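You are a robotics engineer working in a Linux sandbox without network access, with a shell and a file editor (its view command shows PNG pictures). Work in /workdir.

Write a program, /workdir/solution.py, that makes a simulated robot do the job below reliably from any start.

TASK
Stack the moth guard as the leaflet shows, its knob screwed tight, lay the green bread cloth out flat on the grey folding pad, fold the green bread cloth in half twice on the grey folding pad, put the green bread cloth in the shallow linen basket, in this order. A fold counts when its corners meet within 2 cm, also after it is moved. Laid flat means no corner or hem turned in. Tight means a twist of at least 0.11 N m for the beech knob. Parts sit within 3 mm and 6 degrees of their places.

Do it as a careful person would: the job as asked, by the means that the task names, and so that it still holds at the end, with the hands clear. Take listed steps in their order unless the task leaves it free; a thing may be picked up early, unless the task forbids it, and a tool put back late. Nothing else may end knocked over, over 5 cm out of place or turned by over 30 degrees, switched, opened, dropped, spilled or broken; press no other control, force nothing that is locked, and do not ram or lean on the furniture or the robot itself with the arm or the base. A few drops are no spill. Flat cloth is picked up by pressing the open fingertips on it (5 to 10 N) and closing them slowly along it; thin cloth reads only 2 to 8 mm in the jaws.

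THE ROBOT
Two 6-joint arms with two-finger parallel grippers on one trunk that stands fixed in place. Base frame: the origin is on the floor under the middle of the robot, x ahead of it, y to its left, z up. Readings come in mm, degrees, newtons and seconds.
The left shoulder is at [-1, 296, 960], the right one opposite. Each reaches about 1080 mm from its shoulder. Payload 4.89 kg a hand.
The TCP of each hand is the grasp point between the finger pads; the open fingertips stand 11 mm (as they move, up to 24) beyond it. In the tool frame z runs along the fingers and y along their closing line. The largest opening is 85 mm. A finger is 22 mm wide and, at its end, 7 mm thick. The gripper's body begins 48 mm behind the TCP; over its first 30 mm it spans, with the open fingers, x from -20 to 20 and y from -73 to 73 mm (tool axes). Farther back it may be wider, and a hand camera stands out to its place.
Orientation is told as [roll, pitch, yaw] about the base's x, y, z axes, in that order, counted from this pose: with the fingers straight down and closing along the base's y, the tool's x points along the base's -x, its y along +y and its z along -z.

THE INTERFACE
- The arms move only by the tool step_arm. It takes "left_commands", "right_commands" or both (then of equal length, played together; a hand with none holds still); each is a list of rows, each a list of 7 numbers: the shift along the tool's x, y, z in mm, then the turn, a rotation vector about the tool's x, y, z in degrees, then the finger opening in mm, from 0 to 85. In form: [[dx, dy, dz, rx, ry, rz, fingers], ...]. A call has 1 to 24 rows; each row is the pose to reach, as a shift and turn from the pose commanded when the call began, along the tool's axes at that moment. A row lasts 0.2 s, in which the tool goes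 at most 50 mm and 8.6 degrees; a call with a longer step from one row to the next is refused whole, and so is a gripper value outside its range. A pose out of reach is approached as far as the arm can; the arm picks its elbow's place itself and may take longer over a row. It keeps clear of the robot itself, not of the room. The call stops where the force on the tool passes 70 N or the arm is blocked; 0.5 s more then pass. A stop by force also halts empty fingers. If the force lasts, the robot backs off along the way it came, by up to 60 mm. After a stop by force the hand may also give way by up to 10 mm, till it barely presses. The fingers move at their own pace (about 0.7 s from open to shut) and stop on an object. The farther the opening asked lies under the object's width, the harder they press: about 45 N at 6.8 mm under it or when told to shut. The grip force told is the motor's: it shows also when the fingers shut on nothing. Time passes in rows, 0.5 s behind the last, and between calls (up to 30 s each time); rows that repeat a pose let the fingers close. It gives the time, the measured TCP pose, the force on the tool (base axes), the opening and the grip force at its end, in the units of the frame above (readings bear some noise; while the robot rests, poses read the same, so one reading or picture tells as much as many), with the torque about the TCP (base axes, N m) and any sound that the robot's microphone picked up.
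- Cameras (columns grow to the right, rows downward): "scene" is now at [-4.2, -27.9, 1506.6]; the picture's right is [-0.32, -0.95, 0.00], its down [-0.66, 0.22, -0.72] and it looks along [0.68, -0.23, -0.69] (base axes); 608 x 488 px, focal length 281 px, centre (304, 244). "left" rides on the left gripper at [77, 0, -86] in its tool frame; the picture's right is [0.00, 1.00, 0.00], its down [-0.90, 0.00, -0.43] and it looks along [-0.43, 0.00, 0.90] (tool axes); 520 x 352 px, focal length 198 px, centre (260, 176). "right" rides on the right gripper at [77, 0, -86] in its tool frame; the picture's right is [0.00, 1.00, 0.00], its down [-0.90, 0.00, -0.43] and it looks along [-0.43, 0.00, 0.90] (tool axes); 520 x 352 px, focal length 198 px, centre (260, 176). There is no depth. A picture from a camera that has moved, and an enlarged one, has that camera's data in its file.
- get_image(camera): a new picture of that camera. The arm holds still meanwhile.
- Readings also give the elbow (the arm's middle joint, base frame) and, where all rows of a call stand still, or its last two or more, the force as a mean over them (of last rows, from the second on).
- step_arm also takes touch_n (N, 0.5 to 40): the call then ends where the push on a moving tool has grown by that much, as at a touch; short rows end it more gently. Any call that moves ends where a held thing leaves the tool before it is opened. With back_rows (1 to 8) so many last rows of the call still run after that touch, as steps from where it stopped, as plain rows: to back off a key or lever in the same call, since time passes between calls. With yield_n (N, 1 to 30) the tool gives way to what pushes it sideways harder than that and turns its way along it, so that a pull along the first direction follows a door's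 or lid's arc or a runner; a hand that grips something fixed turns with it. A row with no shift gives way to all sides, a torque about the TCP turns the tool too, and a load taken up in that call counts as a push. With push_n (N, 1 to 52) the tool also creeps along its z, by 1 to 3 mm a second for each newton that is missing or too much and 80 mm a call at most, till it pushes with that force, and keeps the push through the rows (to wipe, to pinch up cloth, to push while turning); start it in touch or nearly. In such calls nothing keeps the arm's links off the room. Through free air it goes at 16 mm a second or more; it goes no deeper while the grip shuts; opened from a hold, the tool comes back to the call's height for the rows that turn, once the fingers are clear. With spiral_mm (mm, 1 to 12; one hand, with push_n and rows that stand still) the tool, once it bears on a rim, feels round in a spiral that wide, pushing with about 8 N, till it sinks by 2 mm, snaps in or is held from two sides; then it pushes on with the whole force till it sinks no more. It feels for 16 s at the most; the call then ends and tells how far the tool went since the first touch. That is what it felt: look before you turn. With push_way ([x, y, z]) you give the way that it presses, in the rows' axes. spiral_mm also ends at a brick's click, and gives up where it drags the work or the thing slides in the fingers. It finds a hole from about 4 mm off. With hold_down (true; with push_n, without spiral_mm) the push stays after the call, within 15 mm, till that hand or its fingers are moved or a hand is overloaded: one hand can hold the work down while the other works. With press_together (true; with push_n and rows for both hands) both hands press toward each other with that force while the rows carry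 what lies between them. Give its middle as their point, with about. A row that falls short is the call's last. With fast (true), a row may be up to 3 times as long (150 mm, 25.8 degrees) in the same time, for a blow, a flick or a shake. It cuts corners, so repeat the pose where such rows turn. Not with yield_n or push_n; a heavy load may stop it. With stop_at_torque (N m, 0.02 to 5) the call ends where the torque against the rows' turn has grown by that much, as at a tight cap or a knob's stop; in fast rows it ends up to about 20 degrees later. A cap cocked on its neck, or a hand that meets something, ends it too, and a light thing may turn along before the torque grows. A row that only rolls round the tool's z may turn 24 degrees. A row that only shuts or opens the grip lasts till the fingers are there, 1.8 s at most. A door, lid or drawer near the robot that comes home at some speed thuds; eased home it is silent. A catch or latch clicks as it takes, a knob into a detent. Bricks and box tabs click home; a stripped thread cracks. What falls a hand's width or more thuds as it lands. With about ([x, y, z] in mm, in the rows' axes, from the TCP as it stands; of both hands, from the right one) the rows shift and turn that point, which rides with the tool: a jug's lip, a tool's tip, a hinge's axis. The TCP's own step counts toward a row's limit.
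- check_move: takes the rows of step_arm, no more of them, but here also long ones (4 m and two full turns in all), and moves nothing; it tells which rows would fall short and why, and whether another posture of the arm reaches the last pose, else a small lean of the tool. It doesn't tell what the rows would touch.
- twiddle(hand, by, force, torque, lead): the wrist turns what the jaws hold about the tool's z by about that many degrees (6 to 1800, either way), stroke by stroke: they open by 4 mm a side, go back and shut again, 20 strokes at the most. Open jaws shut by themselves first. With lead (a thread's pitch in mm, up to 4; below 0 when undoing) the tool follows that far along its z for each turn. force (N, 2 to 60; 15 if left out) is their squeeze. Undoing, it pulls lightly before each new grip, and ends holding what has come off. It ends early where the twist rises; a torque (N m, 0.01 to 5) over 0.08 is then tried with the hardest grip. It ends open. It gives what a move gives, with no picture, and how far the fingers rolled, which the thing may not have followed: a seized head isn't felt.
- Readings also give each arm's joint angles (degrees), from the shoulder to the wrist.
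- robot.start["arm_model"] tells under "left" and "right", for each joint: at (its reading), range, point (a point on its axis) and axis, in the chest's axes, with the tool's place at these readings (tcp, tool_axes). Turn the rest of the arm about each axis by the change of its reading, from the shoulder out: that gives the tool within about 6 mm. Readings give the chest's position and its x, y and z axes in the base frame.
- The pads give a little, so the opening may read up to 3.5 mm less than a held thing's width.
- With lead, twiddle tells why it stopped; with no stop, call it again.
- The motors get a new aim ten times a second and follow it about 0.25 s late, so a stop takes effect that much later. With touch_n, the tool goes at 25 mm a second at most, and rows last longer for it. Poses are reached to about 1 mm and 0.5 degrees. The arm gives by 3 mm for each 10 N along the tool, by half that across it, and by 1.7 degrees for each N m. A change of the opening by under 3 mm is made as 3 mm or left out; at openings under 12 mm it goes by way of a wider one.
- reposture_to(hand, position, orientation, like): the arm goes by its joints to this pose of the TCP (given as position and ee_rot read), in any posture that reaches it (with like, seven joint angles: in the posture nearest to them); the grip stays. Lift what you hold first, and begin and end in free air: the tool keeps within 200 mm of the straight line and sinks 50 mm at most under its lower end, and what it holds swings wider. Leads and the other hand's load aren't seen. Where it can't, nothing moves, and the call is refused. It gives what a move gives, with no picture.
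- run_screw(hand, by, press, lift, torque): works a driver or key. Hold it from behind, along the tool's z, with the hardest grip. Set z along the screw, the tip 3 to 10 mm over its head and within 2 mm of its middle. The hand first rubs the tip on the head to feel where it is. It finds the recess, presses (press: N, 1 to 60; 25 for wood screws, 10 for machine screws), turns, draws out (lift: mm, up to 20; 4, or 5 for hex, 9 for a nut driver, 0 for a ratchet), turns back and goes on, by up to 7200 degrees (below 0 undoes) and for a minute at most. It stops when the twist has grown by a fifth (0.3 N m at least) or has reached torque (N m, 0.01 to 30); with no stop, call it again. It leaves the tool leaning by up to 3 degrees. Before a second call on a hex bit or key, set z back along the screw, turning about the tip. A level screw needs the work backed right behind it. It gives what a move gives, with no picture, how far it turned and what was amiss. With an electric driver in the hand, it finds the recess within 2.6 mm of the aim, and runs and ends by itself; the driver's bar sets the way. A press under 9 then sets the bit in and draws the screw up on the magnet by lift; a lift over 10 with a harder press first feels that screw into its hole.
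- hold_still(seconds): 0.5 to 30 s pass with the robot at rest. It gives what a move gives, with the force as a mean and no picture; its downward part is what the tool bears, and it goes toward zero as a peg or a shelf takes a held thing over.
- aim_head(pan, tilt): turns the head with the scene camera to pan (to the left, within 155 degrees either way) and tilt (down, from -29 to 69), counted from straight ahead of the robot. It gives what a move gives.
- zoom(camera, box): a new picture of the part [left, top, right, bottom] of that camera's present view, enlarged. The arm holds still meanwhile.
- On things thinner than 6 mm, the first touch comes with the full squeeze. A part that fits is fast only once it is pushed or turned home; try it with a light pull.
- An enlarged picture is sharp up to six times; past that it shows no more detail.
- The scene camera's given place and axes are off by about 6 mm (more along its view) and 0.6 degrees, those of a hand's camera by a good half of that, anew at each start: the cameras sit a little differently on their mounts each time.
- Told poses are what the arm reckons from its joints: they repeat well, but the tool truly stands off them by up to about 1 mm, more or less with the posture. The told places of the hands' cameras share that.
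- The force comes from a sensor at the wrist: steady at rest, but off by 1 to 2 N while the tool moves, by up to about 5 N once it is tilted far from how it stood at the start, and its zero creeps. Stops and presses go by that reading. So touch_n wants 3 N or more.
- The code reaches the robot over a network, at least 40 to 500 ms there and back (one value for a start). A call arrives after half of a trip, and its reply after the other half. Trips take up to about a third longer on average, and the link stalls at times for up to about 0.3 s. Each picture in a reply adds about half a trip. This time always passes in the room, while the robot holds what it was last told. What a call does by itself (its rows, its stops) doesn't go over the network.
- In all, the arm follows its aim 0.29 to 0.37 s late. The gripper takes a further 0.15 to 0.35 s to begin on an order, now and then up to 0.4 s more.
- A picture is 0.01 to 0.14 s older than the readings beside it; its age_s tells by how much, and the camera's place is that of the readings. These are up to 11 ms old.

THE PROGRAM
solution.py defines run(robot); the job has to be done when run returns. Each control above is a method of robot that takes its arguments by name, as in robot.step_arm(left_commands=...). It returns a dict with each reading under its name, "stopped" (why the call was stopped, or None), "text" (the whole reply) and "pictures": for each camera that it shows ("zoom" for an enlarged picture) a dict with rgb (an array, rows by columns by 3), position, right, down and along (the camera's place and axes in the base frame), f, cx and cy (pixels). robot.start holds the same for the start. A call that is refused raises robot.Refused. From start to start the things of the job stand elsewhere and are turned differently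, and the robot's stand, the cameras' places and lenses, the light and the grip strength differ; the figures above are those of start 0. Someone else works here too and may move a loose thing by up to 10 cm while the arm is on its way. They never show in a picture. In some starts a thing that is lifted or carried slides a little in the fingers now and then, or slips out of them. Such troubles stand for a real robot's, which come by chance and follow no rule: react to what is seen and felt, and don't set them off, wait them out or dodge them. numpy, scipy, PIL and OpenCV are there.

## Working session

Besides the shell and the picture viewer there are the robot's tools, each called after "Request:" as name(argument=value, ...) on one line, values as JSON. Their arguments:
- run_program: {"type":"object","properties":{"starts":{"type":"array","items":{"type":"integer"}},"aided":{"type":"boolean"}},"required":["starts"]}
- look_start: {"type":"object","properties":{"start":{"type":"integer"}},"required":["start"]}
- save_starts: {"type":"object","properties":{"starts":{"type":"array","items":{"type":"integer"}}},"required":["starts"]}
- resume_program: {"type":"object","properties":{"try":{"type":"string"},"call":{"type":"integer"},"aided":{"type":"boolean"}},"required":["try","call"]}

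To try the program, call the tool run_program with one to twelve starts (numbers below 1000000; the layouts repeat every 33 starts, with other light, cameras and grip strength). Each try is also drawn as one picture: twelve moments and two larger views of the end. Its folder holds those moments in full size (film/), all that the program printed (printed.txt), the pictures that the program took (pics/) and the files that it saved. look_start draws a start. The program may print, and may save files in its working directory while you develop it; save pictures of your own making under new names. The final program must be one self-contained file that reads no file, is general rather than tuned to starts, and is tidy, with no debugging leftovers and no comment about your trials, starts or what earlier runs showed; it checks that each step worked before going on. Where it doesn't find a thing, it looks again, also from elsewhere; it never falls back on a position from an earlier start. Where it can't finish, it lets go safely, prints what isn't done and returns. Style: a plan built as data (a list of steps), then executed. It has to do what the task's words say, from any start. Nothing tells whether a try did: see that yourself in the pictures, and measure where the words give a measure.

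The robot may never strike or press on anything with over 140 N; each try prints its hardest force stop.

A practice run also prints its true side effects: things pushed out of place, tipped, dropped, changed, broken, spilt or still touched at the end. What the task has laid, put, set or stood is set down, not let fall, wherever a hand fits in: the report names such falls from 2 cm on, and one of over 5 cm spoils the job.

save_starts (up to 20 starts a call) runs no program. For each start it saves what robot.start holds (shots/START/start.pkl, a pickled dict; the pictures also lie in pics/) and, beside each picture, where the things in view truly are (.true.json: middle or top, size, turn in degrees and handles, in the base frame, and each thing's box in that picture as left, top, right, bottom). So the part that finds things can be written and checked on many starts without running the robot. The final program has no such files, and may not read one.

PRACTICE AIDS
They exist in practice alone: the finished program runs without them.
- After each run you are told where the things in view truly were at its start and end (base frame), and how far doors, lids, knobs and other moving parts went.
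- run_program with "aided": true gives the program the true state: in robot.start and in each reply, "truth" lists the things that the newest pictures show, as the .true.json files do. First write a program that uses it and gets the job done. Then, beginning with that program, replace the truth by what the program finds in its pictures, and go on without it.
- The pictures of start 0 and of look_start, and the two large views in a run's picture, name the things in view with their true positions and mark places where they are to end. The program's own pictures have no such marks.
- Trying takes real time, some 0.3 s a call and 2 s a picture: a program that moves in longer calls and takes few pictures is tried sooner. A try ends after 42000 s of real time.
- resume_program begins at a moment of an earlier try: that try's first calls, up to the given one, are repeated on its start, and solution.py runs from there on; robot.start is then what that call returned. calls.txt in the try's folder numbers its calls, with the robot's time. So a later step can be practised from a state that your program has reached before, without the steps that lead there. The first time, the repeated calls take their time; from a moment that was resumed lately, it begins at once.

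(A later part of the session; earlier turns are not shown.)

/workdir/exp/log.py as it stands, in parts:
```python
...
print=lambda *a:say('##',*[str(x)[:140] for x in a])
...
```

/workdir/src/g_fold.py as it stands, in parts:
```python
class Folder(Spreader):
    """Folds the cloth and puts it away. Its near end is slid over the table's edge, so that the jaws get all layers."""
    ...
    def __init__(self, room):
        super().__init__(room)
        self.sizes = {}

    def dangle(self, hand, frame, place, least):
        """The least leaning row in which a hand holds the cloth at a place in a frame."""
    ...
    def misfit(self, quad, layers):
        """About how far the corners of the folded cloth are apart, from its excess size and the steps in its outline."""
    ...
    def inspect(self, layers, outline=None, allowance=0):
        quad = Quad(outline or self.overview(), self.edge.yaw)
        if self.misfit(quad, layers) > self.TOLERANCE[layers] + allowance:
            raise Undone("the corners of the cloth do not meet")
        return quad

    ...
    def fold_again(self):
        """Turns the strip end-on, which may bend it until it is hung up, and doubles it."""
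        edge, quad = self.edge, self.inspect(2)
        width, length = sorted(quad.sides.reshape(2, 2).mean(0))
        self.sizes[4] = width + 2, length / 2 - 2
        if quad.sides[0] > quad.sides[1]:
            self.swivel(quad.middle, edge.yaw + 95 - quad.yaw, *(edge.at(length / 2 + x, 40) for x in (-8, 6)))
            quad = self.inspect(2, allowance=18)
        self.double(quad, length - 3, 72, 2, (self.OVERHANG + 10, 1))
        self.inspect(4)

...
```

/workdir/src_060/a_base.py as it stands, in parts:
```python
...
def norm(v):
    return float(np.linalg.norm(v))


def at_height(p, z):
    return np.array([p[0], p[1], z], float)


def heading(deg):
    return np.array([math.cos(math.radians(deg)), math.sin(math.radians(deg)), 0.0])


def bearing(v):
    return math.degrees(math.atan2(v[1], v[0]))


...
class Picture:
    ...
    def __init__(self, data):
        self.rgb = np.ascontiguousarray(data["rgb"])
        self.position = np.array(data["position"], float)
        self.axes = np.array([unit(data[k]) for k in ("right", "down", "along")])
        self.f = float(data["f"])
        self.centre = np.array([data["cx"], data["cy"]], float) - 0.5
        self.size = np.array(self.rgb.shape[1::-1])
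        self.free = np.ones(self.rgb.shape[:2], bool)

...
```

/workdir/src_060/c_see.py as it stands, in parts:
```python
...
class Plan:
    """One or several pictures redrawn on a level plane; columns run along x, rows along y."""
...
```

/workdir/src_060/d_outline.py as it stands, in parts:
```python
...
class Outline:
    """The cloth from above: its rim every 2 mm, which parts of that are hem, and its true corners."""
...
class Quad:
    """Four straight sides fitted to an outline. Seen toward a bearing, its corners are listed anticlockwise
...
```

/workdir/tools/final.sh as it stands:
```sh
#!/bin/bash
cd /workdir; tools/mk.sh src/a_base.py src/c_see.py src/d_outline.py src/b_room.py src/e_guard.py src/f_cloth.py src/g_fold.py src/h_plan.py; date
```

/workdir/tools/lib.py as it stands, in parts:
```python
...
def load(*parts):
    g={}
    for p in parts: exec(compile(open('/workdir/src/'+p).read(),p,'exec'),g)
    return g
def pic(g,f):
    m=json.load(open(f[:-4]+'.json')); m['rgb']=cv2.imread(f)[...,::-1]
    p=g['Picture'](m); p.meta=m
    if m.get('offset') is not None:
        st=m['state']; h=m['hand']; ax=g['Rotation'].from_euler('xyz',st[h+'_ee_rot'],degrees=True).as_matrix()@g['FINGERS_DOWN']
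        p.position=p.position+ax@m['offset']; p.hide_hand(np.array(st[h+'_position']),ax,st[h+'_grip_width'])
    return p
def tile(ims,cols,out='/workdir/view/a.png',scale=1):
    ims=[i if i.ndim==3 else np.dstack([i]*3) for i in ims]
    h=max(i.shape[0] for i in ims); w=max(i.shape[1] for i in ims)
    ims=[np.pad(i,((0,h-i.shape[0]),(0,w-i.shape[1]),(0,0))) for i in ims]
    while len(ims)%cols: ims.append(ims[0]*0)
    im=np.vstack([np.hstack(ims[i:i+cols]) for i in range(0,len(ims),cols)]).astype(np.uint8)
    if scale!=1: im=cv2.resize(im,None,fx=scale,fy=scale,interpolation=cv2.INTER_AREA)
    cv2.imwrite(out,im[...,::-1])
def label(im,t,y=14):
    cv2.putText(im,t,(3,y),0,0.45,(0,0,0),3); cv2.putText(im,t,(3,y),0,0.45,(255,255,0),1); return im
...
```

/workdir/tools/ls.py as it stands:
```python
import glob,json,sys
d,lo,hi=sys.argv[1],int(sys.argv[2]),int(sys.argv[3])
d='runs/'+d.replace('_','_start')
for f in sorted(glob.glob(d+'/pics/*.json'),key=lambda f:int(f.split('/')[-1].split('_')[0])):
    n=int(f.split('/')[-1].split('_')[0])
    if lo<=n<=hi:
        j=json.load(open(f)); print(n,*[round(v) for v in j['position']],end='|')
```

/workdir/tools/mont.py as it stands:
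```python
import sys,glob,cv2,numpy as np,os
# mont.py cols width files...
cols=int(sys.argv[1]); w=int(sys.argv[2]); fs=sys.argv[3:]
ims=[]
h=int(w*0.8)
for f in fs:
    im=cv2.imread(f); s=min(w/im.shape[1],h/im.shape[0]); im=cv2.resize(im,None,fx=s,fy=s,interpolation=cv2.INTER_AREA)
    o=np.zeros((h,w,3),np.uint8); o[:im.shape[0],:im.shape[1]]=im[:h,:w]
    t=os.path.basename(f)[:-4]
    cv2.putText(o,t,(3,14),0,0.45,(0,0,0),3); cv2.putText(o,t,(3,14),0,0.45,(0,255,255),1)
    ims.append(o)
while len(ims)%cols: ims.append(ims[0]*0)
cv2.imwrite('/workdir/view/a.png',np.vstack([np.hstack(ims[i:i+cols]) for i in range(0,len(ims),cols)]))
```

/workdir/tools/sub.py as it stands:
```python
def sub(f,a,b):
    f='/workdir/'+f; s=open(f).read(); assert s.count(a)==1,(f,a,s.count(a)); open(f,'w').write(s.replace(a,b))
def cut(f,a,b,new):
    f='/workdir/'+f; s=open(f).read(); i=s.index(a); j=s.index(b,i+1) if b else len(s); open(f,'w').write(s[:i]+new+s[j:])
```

```bash
cd /workdir; tools/final.sh; python3 -m pyflakes solution.py 2>&1 | head; python3 -c "import solution"; awk 'length>130' solution.py | wc -l; wc solution.py; cp solution.py keep_061.py; diff keep_058.py solution.py
```

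```text
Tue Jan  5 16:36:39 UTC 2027
python3.13: No module named pyflakes
2
  2016  13307 107824 solution.py
686a687
>         self.hemmed = np.argmax(self.hems + np.roll(self.hems, 1))
975c976
<         self.loose = []
---
>         self.loose, green = [], tint(picture.rgb, "green")
980c981,983
<                 if score > (0.36 if kind is KNOB else 0.45) and not (taken or behind or self.on_stack(picture, centre)):
---
>                 plain = score > 0.45 if kind.colour else (
>                     score > 0.36 and sample(green, picture.pixel([centre]))[0] < np.median(green) + 0.16)
>                 if plain and not (taken or behind or self.on_stack(picture, centre)):
1373a1377
>         self.leans = {}
1437,1442c1441,1451
<         for hand, side in SIDES.items():
<             for self.lean[hand] in (48, 45, 42, 39, 36, 32):
<                 way = [self.lip(hand, self.edge.at(x, y * side, z), opening)
<                        for y in (65 + 65 * side, 190) for x, z, opening in ((-44, 250, 0), (-44, 10, 0), (-38, -26, 70))]
<                 if body.reaches(hand, room.over(hand, *way[0]) + way):
<                     break
---
>         self.leans = {hand: [(y, self.free_lean(hand, side * y)) for y in (80 + 50 * side, 190)]
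>                       for hand, side in SIDES.items()}
> 
>     def free_lean(self, hand, y):
>         """How far a hand can lean at a place along the table's edge before its arm meets the robot."""
>         for lean in (48, 45, 42, 39, 36):
>             way = [self.lip(hand, self.edge.at(x, y, z), opening, lean=lean)
>                    for x, z, opening in ((-44, 250, 0), (-44, 10, 0), (-38, -26, 70))]
>             if self.body.reaches(hand, self.room.over(hand, *way[0]) + way):
>                 return lean
>         return 32
1516a1526
>         self.lean.update({h: int(np.interp(SIDES[h] * y, *zip(*self.leans[h]))) for h, y in across.items()})
1518a1529,1530
>             if opening > 20:
>                 opening = min(85, opening * 48 / self.lean[hand])
1825c1837
<     TOLERANCE = {2: 17, 4: 16}
---
>     TOLERANCE = {2: 17, 4: 14}
1848,1849c1860,1862
<         The hands end ahead of the lower hem by a lead (x, y), since the held hem falls back when it is let go."""
<         body, edge = self.body, self.edge
---
>         The hands end ahead of the lower hem by a lead (x, y), since the held hem falls back when it is let go.
>         A lead to the side needs a slanted crease, which turns the upper half."""
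>         body, edge, slant = self.body, self.edge, -math.degrees(1.45 * lead[1] / length)
1864,1865c1877,1879
<         move(track, [(56, length - 105), (190, 0.62 * length), (275, 0.48 * length), (245, 0.38 * length),
<                      (hem + 110, 0.3 * length), (hem + 72, 0.2 * length)], pace=22)
---
>         move(track, [(56, length - 105), (190, 0.62 * length), (275, 0.48 * length)], pace=22)
>         move(Frame(track.at(hem, lead[1]), edge.yaw + slant),
>              [(245 - hem, 0.38 * length), (110, 0.3 * length), (72, 0.2 * length)], pace=22)
1870c1884
<             move(Frame(end.at(*lead), end.yaw), way, pace=14)
---
>             move(Frame(end.at(*lead), end.yaw + slant), way, pace=14)
1875c1889
<         """About how far the corners of the folded cloth are apart, from how much larger it is than it should be."""
---
>         """About how far the corners of the folded cloth are apart, from its excess size and the steps in its outline."""
1881c1895,1896
<         return max(norm(excess.reshape(2, 2).max(0) * (1 + halved)), quad.blunt.max(), quad.ragged)
---
>         notch = 1.65 * quad.blunt[quad.hemmed] * (layers == 4)
>         return max(norm(excess.reshape(2, 2).max(0) * (1 + halved)), quad.blunt.max(), quad.ragged, notch)
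1896c1911
<         self.double(quad, length - 3, -15, 1, (self.OVERHANG + 13, -7))
---
>         self.double(quad, length - 3, -15, 1, (self.OVERHANG + 7.5, -8))
1907c1922
<         self.double(quad, length - 3, 72, 2, (self.OVERHANG + 11.5 + 0.4 * (48 - self.lean["right"]), 1))
---
>         self.double(quad, length - 3, 72, 2, (self.OVERHANG + 10, 1))
1927c1942
<         quad = self.inspect(4)
---
>         quad = self.inspect(4, allowance=4)
1930c1945
<         outward = quad.corners[np.argmax(quad.hems + np.roll(quad.hems, 1))] - quad.middle
---
>         outward = quad.corners[quad.hemmed] - quad.middle
1943c1958
<         quad = self.inspect(4, Outline(picture, at_height(room.basket.centre, room.z + 9)), allowance=8)
---
>         quad = self.inspect(4, Outline(picture, at_height(room.basket.centre, room.z + 9)), allowance=10)
```

```bash
cd /workdir; python3 - <<'E'
import sys; sys.path.insert(0,'tools')
from sub import sub
f='src/g_fold.py'
sub(f,'''        self.sizes = {}
''','''        self.sizes = {}
        self.attempts = 0
''')
sub(f,'''"""Turns the strip end-on, which may bend it until it is hung up, and doubles it."""''','''"""Turns the strip end-on, which may bend it until it is hung up, and doubles it.
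        The inner corners are hard to see, so the first attempts are judged the most strictly."""''')
sub(f,'''        self.inspect(4)

    def lay_in''','''        self.attempts += 1
        self.inspect(4, allowance=min(4, self.attempts - 1))

    def lay_in''')
sub(f,'quad = self.inspect(4, allowance=4)','quad = self.inspect(4, allowance=6)')
E
tools/final.sh; python3 -c "import solution"; awk 'length>130' solution.py; cp solution.py keep_061.py
```

```text
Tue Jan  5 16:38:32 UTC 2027
        rise = [(gap, -23, 62), (gap + 2, -18, 56), (gap + 4, -14, 50), (gap + 4, -8, 42), (gap + 1, -2, 34), (gap, 2, 26), (2, 3, 17)]
        corners = [corner for corner in outline.corners if self.edge.local(corner.tip)[0] > 12 and min(corner.length.values()) > 80
```

Request:
run_program(starts=[936,937,938,939,940,941,942,943,944,945,946,947])

```text
start 936: the simulator could not run this start; take another

start 937: the simulator could not run this start; take another

start 938: the program ran to its end; ended at 1161 s after 558 calls; force stops 0; side effects: none; picture: runs/061_start938/film.png
truly, at the start (base frame, mm): moth guard foot middle [780.0, -43.0, 808.0], turned -91.0 degrees; cedar ring middle [654.0, 133.0, 745.0], turned -41.0 degrees; lavender capsule middle [819.0, 41.0, 749.0], turned -126.0 degrees; cedar ring middle [690.0, 36.0, 745.0], turned 29.0 degrees; lavender capsule middle [929.0, 106.0, 749.0], turned -27.0 degrees; cedar ring middle [744.0, 105.0, 745.0], turned -91.0 degrees; lavender capsule middle [919.0, 19.0, 749.0], turned -180.0 degrees; cedar ring middle [662.0, -56.0, 745.0], turned -91.0 degrees; beech knob middle [906.0, -78.0, 750.0], turned 163.0 degrees; green bread cloth middle [763.0, -304.0, 753.0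], its own corners [[858.0, -287.0, 736.0], [801.0, -375.0, 731.0], [659.0, -351.0, 742.0], [796.0, -165.0, 733.0]], 24% lying open; basket top [769.0, -697.0, 735.0], turned -67.0 degrees
truly, at the end (base frame, mm): moth guard foot middle [779.0, -44.0, 808.0], turned -90.0 degrees; cedar ring middle [779.0, -44.0, 794.0], turned -42.0 degrees; lavender capsule middle [779.0, -44.0, 777.0], turned -120.0 degrees; cedar ring middle [779.0, -44.0, 861.0], turned 24.0 degrees; lavender capsule middle [779.0, -44.0, 844.0], turned -47.0 degrees; cedar ring middle [780.0, -44.0, 760.0], turned -96.0 degrees; lavender capsule middle [779.0, -44.0, 811.0], turned 171.0 degrees; cedar ring middle [779.0, -44.0, 828.0], turned -89.0 degrees; beech knob middle [779.0, -44.0, 880.0], turned -130.0 degrees; green bread cloth middle [787.0, -706.0, 740.0], its own corners [[677.0, -660.0, 740.0], [687.0, -652.0, 738.0], [675.0, -665.0, 736.0], [675.0, -662.0, 741.0]], 26% lying open; grey folding pad top [821.0, -322.0, 730.0], turned -91.0 degrees; basket top [769.0, -697.0, 735.0], turned -67.0 degrees
Could not fold the cloth in half again: the corners of the cloth do not meet.
Could not fold the cloth in half: the cloth does not lie flat.
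The job is done.

start 939: the program ran to its end; ended at 1006 s after 434 calls; force stops 0; side effects: none; picture: runs/061_start939/film.png
truly, at the start (base frame, mm): moth guard foot middle [753.0, -7.0, 827.0], turned 118.0 degrees; cedar ring middle [650.0, 166.0, 759.0], turned 25.0 degrees; lavender capsule middle [852.0, 130.0, 766.0], turned -116.0 degrees; cedar ring middle [665.0, 33.0, 762.0], turned -95.0 degrees; lavender capsule middle [915.0, 133.0, 766.0], turned -88.0 degrees; cedar ring middle [778.0, 93.0, 762.0], turned -92.0 degrees; lavender capsule middle [885.0, 41.0, 766.0], turned 56.0 degrees; cedar ring middle [656.0, -52.0, 760.0], turned 8.0 degrees; beech knob middle [915.0, -26.0, 767.0], turned -88.0 degrees; green bread cloth middle [851.0, -298.0, 773.0], its own corners [[942.0, -257.0, 758.0], [866.0, -357.0, 747.0], [742.0, -346.0, 759.0], [899.0, -249.0, 773.0]], 21% lying open; basket top [789.0, -651.0, 751.0], turned -88.0 degrees; moth guard board middle [805.0, 45.0, 751.0], turned -88.0 degrees; shallow linen basket middle [789.0, -651.0, 767.0], turned -88.0 degrees
truly, at the end (base frame, mm): moth guard foot middle [753.0, -7.0, 827.0], turned 118.0 degrees; cedar ring middle [754.0, -8.0, 881.0], turned -36.0 degrees; lavender capsule middle [754.0, -8.0, 795.0], turned -121.0 degrees; cedar ring middle [754.0, -8.0, 846.0], turned 120.0 degrees; lavender capsule middle [753.0, -8.0, 864.0], turned -89.0 degrees; cedar ring middle [754.0, -8.0, 777.0], turned -97.0 degrees; lavender capsule middle [754.0, -8.0, 829.0], turned 41.0 degrees; cedar ring middle [753.0, -8.0, 812.0], turned 10.0 degrees; beech knob middle [753.0, -7.0, 900.0], turned -159.0 degrees; green bread cloth middle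 [792.0, -658.0, 754.0], its own corners [[701.0, -577.0, 752.0], [706.0, -583.0, 760.0], [709.0, -577.0, 759.0], [702.0, -574.0, 758.0]], 27% lying open; grey folding pad top [861.0, -299.0, 746.0], turned -88.0 degrees; basket top [789.0, -651.0, 751.0], turned -88.0 degrees
Could not stack part 3, a cedar ring: stopped in row 19 (left hand): the held thing left the tool; the commanded pose is now the measured one.
The job is done.

start 940: the program ran to its end; ended at 857 s after 402 calls; force stops 0; side effects: none; picture: runs/061_start940/film.png
truly, at the start (base frame, mm): moth guard foot middle [794.0, 45.0, 827.0], turned -88.0 degrees; cedar ring middle [676.0, 192.0, 762.0], turned -88.0 degrees; lavender capsule middle [922.0, 194.0, 766.0], turned 41.0 degrees; cedar ring middle [697.0, 91.0, 762.0], turned -39.0 degrees; lavender capsule middle [767.0, 193.0, 766.0], turned 98.0 degrees; cedar ring middle [787.0, 124.0, 762.0], turned 116.0 degrees; lavender capsule middle [932.0, 79.0, 766.0], turned -60.0 degrees; cedar ring middle [634.0, -5.0, 758.0], turned 70.0 degrees; beech knob middle [719.0, 2.0, 767.0], turned 113.0 degrees; green bread cloth middle [811.0, -217.0, 776.0], its own corners [[898.0, -199.0, 758.0], [824.0, -286.0, 747.0], [724.0, -253.0, 751.0], [854.0, -150.0, 790.0]], 18% lying open; basket top [819.0, -630.0, 751.0], turned -72.0 degrees; moth guard board middle [792.0, 113.0, 751.0], turned -88.0 degrees
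truly, at the end (base frame, mm): moth guard foot middle [794.0, 45.0, 827.0], turned -88.0 degrees; cedar ring middle [794.0, 45.0, 846.0], turned -78.0 degrees; lavender capsule middle [794.0, 45.0, 829.0], turned 30.0 degrees; cedar ring middle [794.0, 45.0, 881.0], turned -49.0 degrees; lavender capsule middle [794.0, 45.0, 795.0], turned 83.0 degrees; cedar ring middle [794.0, 45.0, 777.0], turned 121.0 degrees; lavender capsule middle [794.0, 45.0, 864.0], turned -57.0 degrees; cedar ring middle [794.0, 45.0, 812.0], turned 81.0 degrees; beech knob middle [794.0, 45.0, 900.0], turned 166.0 degrees; green bread cloth middle [828.0, -640.0, 755.0], its own corners [[731.0, -580.0, 756.0], [724.0, -588.0, 757.0], [722.0, -583.0, 752.0], [726.0, -581.0, 754.0]], 26% lying open; grey folding pad top [847.0, -230.0, 746.0], turned -88.0 degrees; basket top [819.0, -630.0, 751.0], turned -72.0 degrees
The job is done.

start 941: the program ran to its end; ended at 1144 s after 477 calls; force stops 0; side effects: none; picture: runs/061_start941/film.png
truly, at the start (base frame, mm): moth guard foot middle [770.0, -103.0, 823.0], turned -6.0 degrees; cedar ring middle [651.0, 76.0, 755.0], turned -152.0 degrees; lavender capsule middle [796.0, 20.0, 759.0], turned -6.0 degrees; cedar ring middle [611.0, -5.0, 755.0], turned -111.0 degrees; lavender capsule middle [899.0, 32.0, 759.0], turned -83.0 degrees; cedar ring middle [725.0, 43.0, 755.0], turned -94.0 degrees; lavender capsule middle [900.0, -50.0, 759.0], turned 134.0 degrees; cedar ring middle [623.0, -133.0, 755.0], turned -85.0 degrees; beech knob middle [863.0, -116.0, 760.0], turned -94.0 degrees; green bread cloth middle [792.0, -359.0, 767.0], its own corners [[892.0, -344.0, 743.0], [805.0,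 -443.0, 739.0], [688.0, -416.0, 739.0], [830.0, -233.0, 762.0]], 20% lying open; grey folding pad top [778.0, -386.0, 738.0], turned -94.0 degrees; basket top [696.0, -762.0, 744.0], turned -97.0 degrees; shallow linen basket middle [696.0, -762.0, 763.0], turned -97.0 degrees; moth guard board middle [756.0, -38.0, 743.0], turned -94.0 degrees
truly, at the end (base frame, mm): moth guard foot middle [771.0, -104.0, 823.0], turned -6.0 degrees; cedar ring middle [770.0, -105.0, 881.0], turned -163.0 degrees; lavender capsule middle [770.0, -105.0, 789.0], turned -16.0 degrees; cedar ring middle [770.0, -104.0, 807.0], turned -31.0 degrees; lavender capsule middle [770.0, -104.0, 826.0], turned -104.0 degrees; cedar ring middle [771.0, -105.0, 771.0], turned -98.0 degrees; lavender capsule middle [770.0, -104.0, 862.0], turned 143.0 degrees; cedar ring middle [770.0, -104.0, 844.0], turned -69.0 degrees; beech knob middle [771.0, -104.0, 900.0], turned 57.0 degrees; green bread cloth middle [699.0, -757.0, 748.0], its own corners [[624.0, -669.0, 756.0], [618.0, -668.0, 745.0], [623.0, -664.0, 747.0], [628.0, -665.0, 754.0]], 26% lying open; grey folding pad top [778.0, -386.0, 738.0], turned -94.0 degrees; basket top [696.0, -762.0, 744.0], turned -97.0 degrees
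Could not screw the knob tight: the beech knob is not in the jaws.
Could not screw the knob tight: stopped in row 11 (left hand): the held thing left the tool; the commanded pose is now the measured one.
The job is done.

start 942: the program ran to its end; ended at 979 s after 463 calls; force stops 0; side effects: none; picture: runs/061_start942/film.png
truly, at the start (base frame, mm): moth guard foot middle [754.0, -88.0, 826.0], turned -94.0 degrees; cedar ring middle [611.0, 102.0, 758.0], turned 114.0 degrees; lavender capsule middle [723.0, -2.0, 765.0], turned 99.0 degrees; cedar ring middle [607.0, -38.0, 759.0], turned 158.0 degrees; lavender capsule middle [897.0, -3.0, 765.0], turned -41.0 degrees; cedar ring middle [806.0, -14.0, 761.0], turned -26.0 degrees; lavender capsule middle [790.0, 64.0, 765.0], turned 83.0 degrees; cedar ring middle [594.0, -117.0, 758.0], turned -95.0 degrees; beech knob middle [878.0, -123.0, 766.0], turned 127.0 degrees; green bread cloth middle [791.0, -355.0, 772.0], its own corners [[891.0, -352.0, 754.0], [807.0, -436.0, 746.0], [703.0, -349.0, 758.0], [829.0, -300.0, 776.0]], 19% lying open; basket top [708.0, -775.0, 751.0], turned -100.0 degrees; moth guard board middle [759.0, -23.0, 750.0], turned -94.0 degrees
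truly, at the end (base frame, mm): moth guard foot middle [754.0, -88.0, 826.0], turned -94.0 degrees; cedar ring middle [754.0, -88.0, 881.0], turned 108.0 degrees; lavender capsule middle [754.0, -88.0, 794.0], turned 102.0 degrees; cedar ring middle [754.0, -88.0, 846.0], turned 157.0 degrees; lavender capsule middle [754.0, -88.0, 863.0], turned -24.0 degrees; cedar ring middle [755.0, -89.0, 776.0], turned -1.0 degrees; lavender capsule middle [754.0, -88.0, 829.0], turned 72.0 degrees; cedar ring middle [754.0, -88.0, 811.0], turned -97.0 degrees; beech knob middle [754.0, -88.0, 899.0], turned 137.0 degrees; green bread cloth middle [710.0, -785.0, 757.0], its own corners [[651.0, -681.0, 753.0], [650.0, -680.0, 755.0], [650.0, -684.0, 751.0], [671.0, -678.0, 753.0]], 26% lying open; grey folding pad top [779.0, -370.0, 746.0], turned -94.0 degrees; basket top [708.0, -775.0, 751.0], turned -100.0 degrees
The job is done.

start 943: the simulator could not run this start; take another

start 944: the simulator could not run this start; take another

start 945: the simulator could not run this start; take another

start 946: the simulator could not run this start; take another

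start 947: the program ran to its end; ended at 939 s after 438 calls; force stops 0; side effects: none; picture: runs/061_start947/film.png
truly, at the start (base frame, mm): moth guard foot middle [787.0, -51.0, 835.0], turned -91.0 degrees; cedar ring middle [649.0, 129.0, 764.0], turned -147.0 degrees; lavender capsule middle [833.0, 95.0, 768.0], turned -91.0 degrees; cedar ring middle [669.0, 18.0, 764.0], turned -91.0 degrees; lavender capsule middle [911.0, 93.0, 768.0], turned -91.0 degrees; cedar ring middle [760.0, 26.0, 764.0], turned -107.0 degrees; lavender capsule middle [927.0, 16.0, 768.0], turned -107.0 degrees; cedar ring middle [663.0, -62.0, 764.0], turned 144.0 degrees; beech knob middle [871.0, -74.0, 769.0], turned 7.0 degrees; green bread cloth middle [788.0, -318.0, 772.0], its own corners [[888.0, -304.0, 753.0], [820.0, -395.0, 748.0], [710.0, -376.0, 756.0], [817.0, -232.0, 762.0]], 22% lying open; basket top [746.0, -716.0, 752.0], turned -85.0 degrees; moth guard board middle [789.0, 15.0, 752.0], turned -91.0 degrees
truly, at the end (base frame, mm): moth guard foot middle [785.0, -49.0, 835.0], turned -92.0 degrees; cedar ring middle [784.0, -49.0, 818.0], turned -165.0 degrees; lavender capsule middle [784.0, -49.0, 799.0], turned -101.0 degrees; cedar ring middle [784.0, -49.0, 895.0], turned -87.0 degrees; lavender capsule middle [785.0, -49.0, 876.0], turned -72.0 degrees; cedar ring middle [784.0, -49.0, 780.0], turned -88.0 degrees; lavender capsule middle [785.0, -48.0, 838.0], turned -102.0 degrees; cedar ring middle [784.0, -49.0, 857.0], turned 105.0 degrees; beech knob middle [785.0, -49.0, 915.0], turned 45.0 degrees; green bread cloth middle [754.0, -717.0, 757.0], its own corners [[664.0, -643.0, 757.0], [658.0, -654.0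, 757.0], [658.0, -641.0, 753.0], [659.0, -643.0, 755.0]], 26% lying open; grey folding pad top [825.0, -331.0, 747.0], turned -91.0 degrees; basket top [746.0, -716.0, 752.0], turned -85.0 degrees
Could not stack part 4, a lavender capsule: stopped in row 5 (left hand): the held thing left the tool; the commanded pose is now the measured one.
The job is done.
```

```bash
cd /workdir; df -h . /tmp | cat; du -sh runs; ls -d runs/061*; ls runs/061_start936 runs/061_start944 2>&1 | head; free -g | head -2; python3 tools/ls.py 061_942 360 470; cat tools/tops.py tools/est.py
```

```text
Filesystem      Size  Used Avail Use% Mounted on
/dev/vda        252G   15G   67G  18% /
/dev/vda        252G   15G   67G  18% /
13G	runs
runs/061_start936
runs/061_start937
runs/061_start938
runs/061_start939
runs/061_start940
runs/061_start941
runs/061_start942
runs/061_start943
runs/061_start944
runs/061_start945
runs/061_start946
runs/061_start947
runs/061_start936:
pics
printed.txt
solution.py

runs/061_start944:
pics
printed.txt
solution.py
               total        used        free      shared  buff/cache   available
Mem:               3           0           3           0           0           3
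361 408 -196 1072|363 518 -74 1072|366 678 -32 1072|368 407 -196 1073|370 519 -74 1072|375 678 -32 1072|377 408 -196 1072|379 519 -74 1072|386 682 -363 1198|389 682 -364 1198|396 -19 -36 1492|406 682 -364 1198|408 682 -364 1198|418 682 -364 1195|420 681 -363 1196|422 682 -363 1195|424 681 -363 1195|426 549 -232 872|427 530 -482 868|441 582 -136 891|442 570 -621 898|444 562 -132 877|445 549 -617 884|451 683 -363 1197|453 681 -363 1197|455 683 -363 1197|457 682 -362 1196|463 682 -363 1197|465 681 -363 1197|467 531 -320 863|import sys; sys.path.insert(0,'/workdir/tools')
from lib import *
g=load('a_base.py','c_see.py','d_outline.py'); globals().update(g)
# tops.py cols scale files...
ims=[]
fs=[]
for a in sys.argv[3:]:
    if os.path.isdir(a):
        fs+=[f"{a}/p{int(l.split('|')[1]):03d}_rz.png" for l in open(a+'/log.txt') if 'SWEEP' in l]
    else: fs.append(a)
for f in fs:
    d=os.path.dirname(f); n=int(os.path.basename(f)[1:4]); p=[pic(g,f'{d}/p{k:03d}_rz.png') for k in (n-2,n)]
    import re
    c=np.array(eval(re.search(r'grey folding pad (\[.*?\])',open(d+'/log.txt').read()).group(1)))
    o=Outline(p,c+[0,0,5]); im=o.plan.rgb.copy()
    P=lambda q:tuple(np.rint(q-o.plan.origin).astype(int).tolist())
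    if o.area>3000:
        for q,h in list(zip(o.rim,o.hem))[::2]: cv2.circle(im,P(q),1,(255,0,0) if h>0.035 else (0,0,255),-1)
        for k in o.corners: cv2.circle(im,P(k.tip),9,(255,255,0),2)
    im=np.ascontiguousarray(im.transpose(1,0,2)[::-1,::-1][60:-60,60:-60])
    ims.append(label(cv2.resize(im,None,fx=float(sys.argv[2]),fy=float(sys.argv[2]),interpolation=cv2.INTER_AREA),d.split('start')[1]+' '+os.path.basename(f)[1:4]))
tile(ims,int(sys.argv[1]))
import sys,re; sys.path.insert(0,'tools')
from lib import *
g=load('a_base.py','c_see.py','d_outline.py','b_room.py','e_guard.py','f_cloth.py','g_fold.py'); globals().update(g)
def folds(pat):
  for d in sorted(glob.glob(f'runs/{pat}_*')):
    S=open(d+'/state.txt').readlines()
    for l in open(d+'/log.txt'):
        if 'FOLD' in l:
            n=int(l.split('|')[1]); k=int(l.split('FOLD')[1].split()[0]); s=[x for x in S if int(x.split(' ')[0])<=n][-1]
            m=re.search(r"'edge':_fr\(np.array\((\[.*?\])\),([-\d.e]+)",s); F=Folder.__new__(Folder); F.edge=Frame(np.array(eval(m[1])),float(m[2])); F.side=358.; F.sizes=eval(re.search(r"'sizes':(\{.*?\})",s)[1])
            p=pic(g,f'{d}/p{n:03d}_rz.png'); f2=f'{d}/p{n-2:03d}_rz.png'; B=not os.path.exists(f2)
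            t=[t for t in p.meta['truth'] if 'own_corners' in t][0]; c=np.array(t['own_corners']); D=np.sort(np.linalg.norm(c[:,None]-c,axis=-1)[np.triu_indices(4,1)])
            yield d[5:].replace('start','')+f':{n}',k,B,F,Outline(p if B else [pic(g,f2),p],at_height(t['centre'],F.edge.centre[2]+2+7*B)),D[1] if k==2 else D[-1]
if __name__=='__main__':
    R={}
    for name,k,B,F,o,true in folds(sys.argv[1]): R.setdefault((k,B),[]).append((round(true),round(F.misfit(Quad(o,F.edge.yaw),k))))
    for k,v in R.items(): print(k,' '.join(f'{a}:{b}' for a,b in sorted(set(v))))
```

```bash
cd /workdir; for s in 936 937 943 944 945 946 938 940 942; do d=runs/061_start$s; echo $s $(ls $d/pics | wc -l) $(ls -t $d/pics | head -1) $(stat -c %y $d/pics/$(ls -t $d/pics | head -1) | cut -c12-19) "$(cat $d/printed.txt | cut -c1-100 | tail -2)"; done; dmesg 2>/dev/null | tail -5; python3 tools/ls.py 061_942 470 570
```

```text
936 268 000_left.json 00:00:00 Could not stand the knob clear of the growing stack: the beech knob is not in the jaws.
Could not lay the cloth out flat: stopped in row 15 (right hand): the held thing left the tool; the 
937 338 000_left.json 00:00:00 Could not fold the cloth in half again: the corners of the cloth do not meet.
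Could not fold the cloth in half: the cloth does not lie flat.
943 312 000_left.json 00:00:00 Could not fold the cloth in half: the cloth does not lie flat.
Could not lay the cloth out flat: the cloth is not in sight.
944 302 000_left.json 00:00:00 Could not fold the cloth in half: the corners of the cloth do not meet.
Could not lay the cloth out flat: the lowest corner of the cloth eludes the jaws.
945 302 000_left.json 00:00:00 Could not fold the cloth in half again: the corners of the cloth do not meet.
Could not fold the cloth in half: the cloth does not lie flat.
946 284 000_left.json 00:00:00 Could not stack part 2, a lavender capsule: stopped in row 10 (left hand): the held thing left the t
938 290 000_left.json 00:00:00 Could not fold the cloth in half: the cloth does not lie flat.
The job is done.
940 208 000_left.json 00:00:00 The job is done.
942 240 000_left.json 00:00:00 The job is done.
481 591 -129 891|482 575 -437 898|484 567 -134 876|485 538 -441 884|490 682 -362 1198|492 681 -363 1198|494 702 -769 1194|496 682 -362 1197|498 681 -362 1198|510 647 -840 1164|516 703 -777 1148|
```

```bash
cd /workdir; for s in 936 937 943 944 945 946; do echo == $s; cut -c1-150 runs/061_start$s/printed.txt; done; python3 tools/ls.py 061_943 280 900
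```

```text
== 936
Could not stand the knob clear of the growing stack: the beech knob is not in the jaws.
Could not lay the cloth out flat: stopped in row 15 (right hand): the held thing left the tool; the commanded pose is now the measured one.
== 937
Could not lay the cloth out flat: stopped in row 1 (right hand): the held thing left the tool; the commanded pose is now the measured one.
Could not fold the cloth in half again: the corners of the cloth do not meet.
Could not fold the cloth in half: the cloth does not lie flat.
Could not fold the cloth in half again: the corners of the cloth do not meet.
Could not fold the cloth in half: the cloth does not lie flat.
== 943
Could not fold the cloth in half again: the corners of the cloth do not meet.
Could not fold the cloth in half: the cloth does not lie flat.
Could not lay the cloth out flat: the cloth is not in sight.
== 944
Could not fold the cloth in half: the corners of the cloth do not meet.
Could not lay the cloth out flat: the lowest corner of the cloth eludes the jaws.
== 945
Could not stack part 7, a cedar ring: stopped in row 9 (left hand): the held thing left the tool; the commanded pose is now the measured one.
Could not fold the cloth in half again: the corners of the cloth do not meet.
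Could not fold the cloth in half: the cloth does not lie flat.
== 946
Could not stack part 2, a lavender capsule: stopped in row 10 (left hand): the held thing left the tool; the commanded pose is now the measured one.
282 696 31 1062|284 438 -153 1063|286 540 -23 1063|289 696 31 1062|291 438 -153 1062|293 540 -23 1063|301 425 -204 1061|303 543 -498 1062|305 440 -367 1062|313 697 32 1063|315 438 -152 1062|317 540 -23 1062|325 720 -298 1187|327 720 -299 1187|335 -2 -24 1509|344 722 -298 1186|346 721 -297 1186|357 721 -298 1185|359 721 -298 1185|364 722 -298 1187|366 722 -298 1188|369 722 -298 1187|371 722 -299 1188|373 597 -161 859|374 566 -409 862|388 626 -68 881|389 590 -555 885|391 588 -66 867|392 542 -553 871|397 720 -299 1187|399 720 -298 1188|401 720 -299 1187|403 720 -298 1188|410 719 -300 1184|412 721 -299 1188|414 575 -249 856|427 634 -54 882|428 597 -377 882|430 590 -80 867|431 572 -405 867|437 721 -299 1187|439 721 -298 1188|442 721 -299 1188|444 721 -298 1187|447 722 -299 1186|449 721 -298 1188|458 693 27 1063|460 435 -156 1062|462 539 -26 1062|465 695 28 1061|467 438 -157 1061|469 539 -27 1061|477 426 -202 1062|479 542 -496 1061|481 440 -366 1062|484 426 -203 1061|486 542 -496 1062|488 440 -366 1062|495 696 31 1061|497 438 -154 1063|499 539 -24 1061|507 721 -299 1186|509 720 -299 1187|516 -2 -24 1509|526 721 -298 1187|528 720 -299 1188|538 719 -300 1183|540 721 -299 1189|542 583 -166 862|543 556 -416 863|555 -2 -24 1509|560 722 -298 1186|562 720 -298 1187|572 721 -296 1187|574 721 -297 1188|583 696 30 1063|585 437 -153 1062|587 539 -23 1063|594 721 -299 1186|596 720 -299 1187|604 -2 -24 1509|613 722 -298 1187|615 720 -299 1187|617 686 -629 1186|619 686 -628 1188|621 723 -109 1188|623 723 -108 1188|632 722 -298 1187|634 720 -298 1188|641 695 29 1062|643 437 -154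 1063|645 538 -24 1063|648 695 30 1062|650 437 -153 1063|652 538 -24 1062|
```

```bash
cd /workdir; rm -f view/a.png; d=runs/061_start943/pics; python3 tools/mont.py 4 380 $d/{397,399,437,439,526,528,560,562,572,574,594,604,613,615,632,634}_zoom.png
```

```text
(no output)
```

View /workdir/view/a.png

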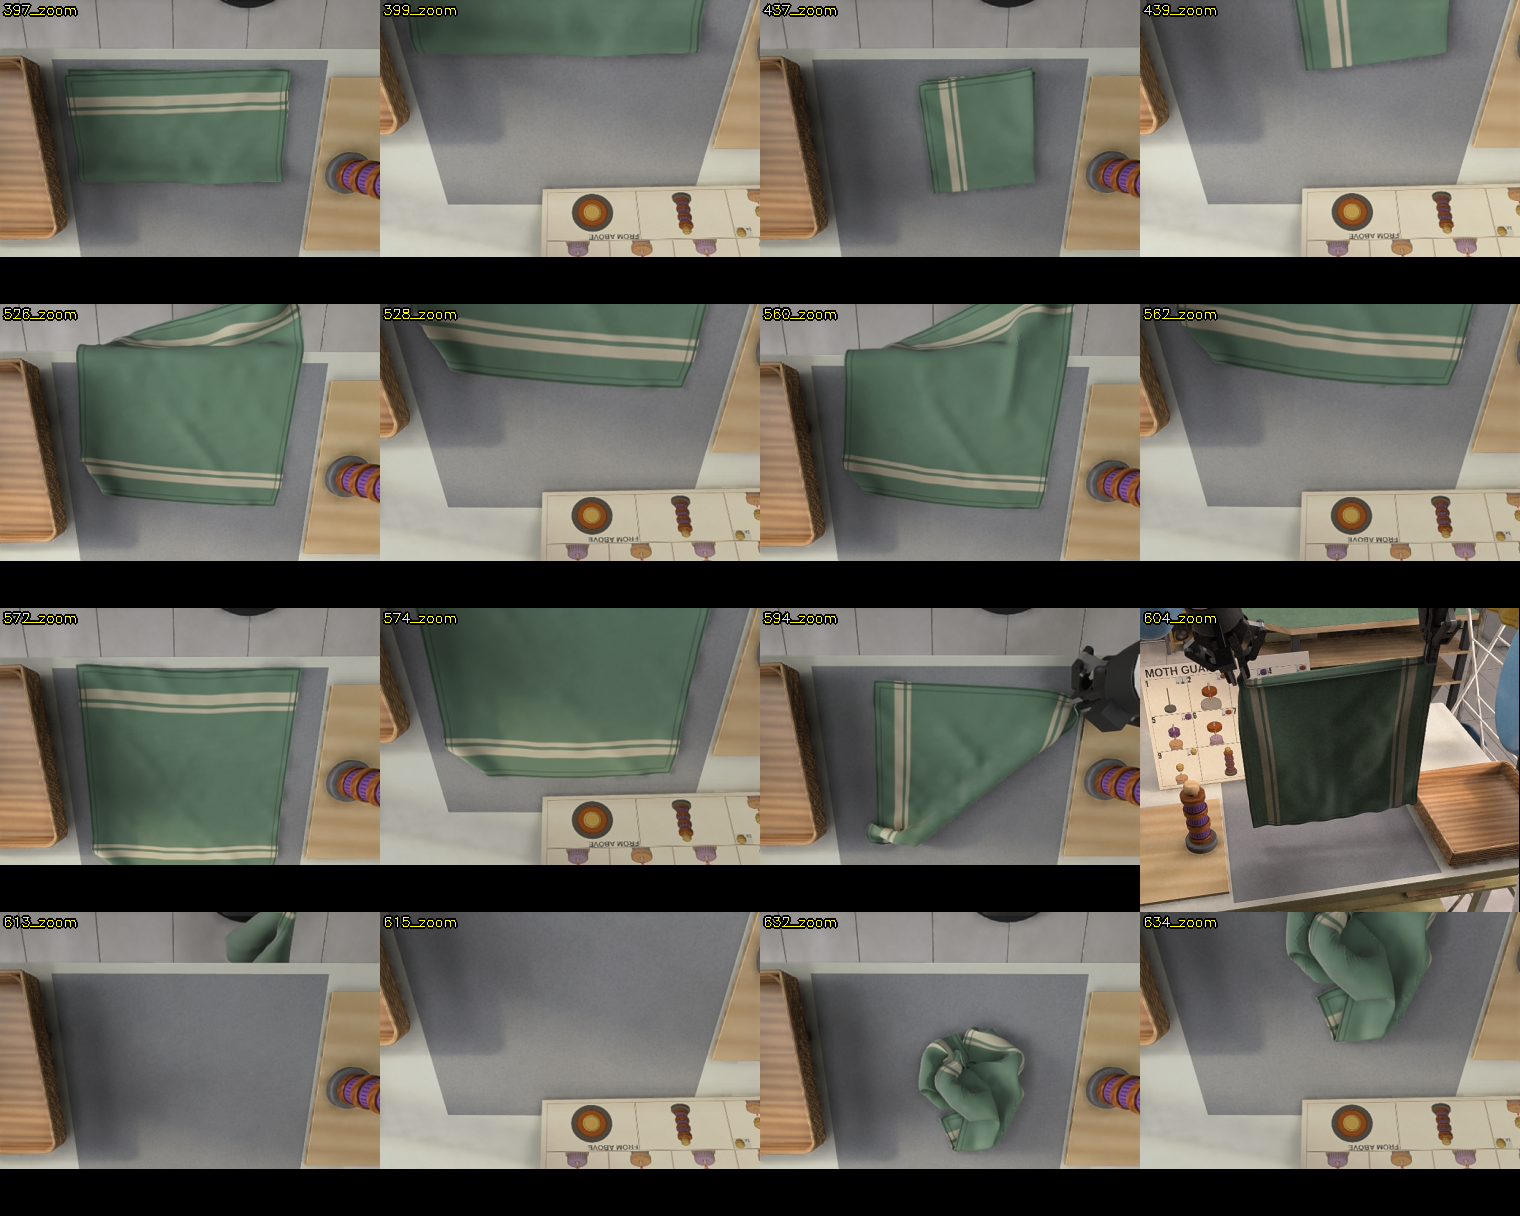

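```bash
cd /workdir; cat > tools/clean4.py <<'E'
import sys,re; sys.path.insert(0,'tools')
from lib import *
g=load('a_base.py','c_see.py','d_outline.py','b_room.py','e_guard.py','f_cloth.py','g_fold.py'); globals().update(g)
# clean4.py run:z ... : finds sweeps in a clean run, prints quads, shows the 4-layer ones
ims=[]
for a in sys.argv[1:]:
    r,z=a.split(':'); d='runs/'+r.replace('_','_start'); z=float(z)
    J={int(f.split('/')[-1].split('_')[0]):f for f in glob.glob(d+'/pics/*zoom.json')}; P={n:json.load(open(f)) for n,f in J.items()}
    F=Folder.__new__(Folder); F.side=358.; F.sizes={}; last=0
    for n in sorted(P):
        if n+2 in P and norm(np.subtract(P[n]['position'],P[n+2]['position']))<9 and abs(P[n]['position'][2]-z-450)<15:
            ps=[pic(g,J[k][:-5]+'.png') for k in (n,n+2)]; yaw=bearing(P[n+2]['right'])-90
            o=Outline(ps,at_height(ps[0].position+95*heading(yaw),ps[1].position[2]-448.5))
            if not 28000<o.area<70000: last=0; continue
            q=Quad(o,yaw)
            if o.area>58000 and q.ragged<14:
                if last!=2: w,l=sorted(q.sides.reshape(2,2).mean(0)); F.sizes[4]=w+2,l/2-2; print(r,n,'two',q.sides.round(),q.blunt.round())
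                last=2
            elif o.area<38000 and last==2:
                last=4; print(r,n,'four',q.sides.round(),np.round(F.sizes[4]),q.blunt.round(),q.hemmed,'rg%.0f est %.1f'%(q.ragged,F.misfit(q,4)))
                pl=Plan(ps[0],q.middle,115,0.55); ims.append(label(np.ascontiguousarray(pl.rgb.transpose(1,0,2)[::-1,::-1]),f'{r[-3:]}:{n} {F.misfit(q,4):.0f}'))
tile(ims,4)
E
rm -f view/a.png; python3 tools/clean4.py 061_937:740 061_938:730 061_942:746 061_943:738 061_945:740 061_947:747
```

```text
061_937 434 two [368. 184. 371. 185.] [1. 8. 4. 1.]
061_937 474 four [189. 191. 190. 176.] [186. 183.] [4. 6. 3. 2.] 1 rg4 est 18.8
061_937 633 two [370. 183. 370. 179.] [ 5. 10.  5.  0.]
061_937 672 four [189. 190. 185. 190.] [183. 183.] [4. 7. 6. 2.] 1 rg3 est 19.0
061_938 349 two [359. 303. 101. 383.] [17.  4.  5.  1.]
061_938 413 two [372. 181. 368. 184.] [6. 8. 4. 1.]
061_938 453 four [185. 190. 188. 179.] [185. 183.] [4. 5. 3. 3.] 1 rg4 est 14.8
061_938 486 two [322. 350. 429.  41.] [ 3.  2. 23.  4.]
061_938 549 two [371. 181. 365. 182.] [3. 2. 5. 3.]
061_938 588 four [185. 186. 188. 185.] [184. 182.] [5. 5. 2. 3.] 1 rg4 est 11.9
061_942 451 two [367. 180. 368. 181.] [1. 2. 4. 3.]
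061_942 490 four [189. 184. 185. 185.] [183. 182.] [6. 6. 2. 2.] 1 rg4 est 13.8
061_943 397 two [363. 181. 369. 182.] [ 4. 10.  3.  1.]
061_943 437 four [189. 184. 185. 185.] [183. 181.] [ 4. 10.  2.  1.] 1 rg4 est 16.6
061_943 507 two [350. 312.  93. 380.] [21.  2.  0.  2.]
061_945 434 two [373. 183. 369. 184.] [7. 9. 4. 1.]
061_945 473 four [189. 187. 187. 186.] [186. 184.] [3. 9. 3. 3.] 1 rg4 est 14.5
061_947 425 two [369. 183. 367. 181.] [11. 12.  3.  1.]
061_947 465 four [187. 181. 183. 183.] [184. 182.] [1. 8. 5. 2.] 1 rg4 est 12.7
```

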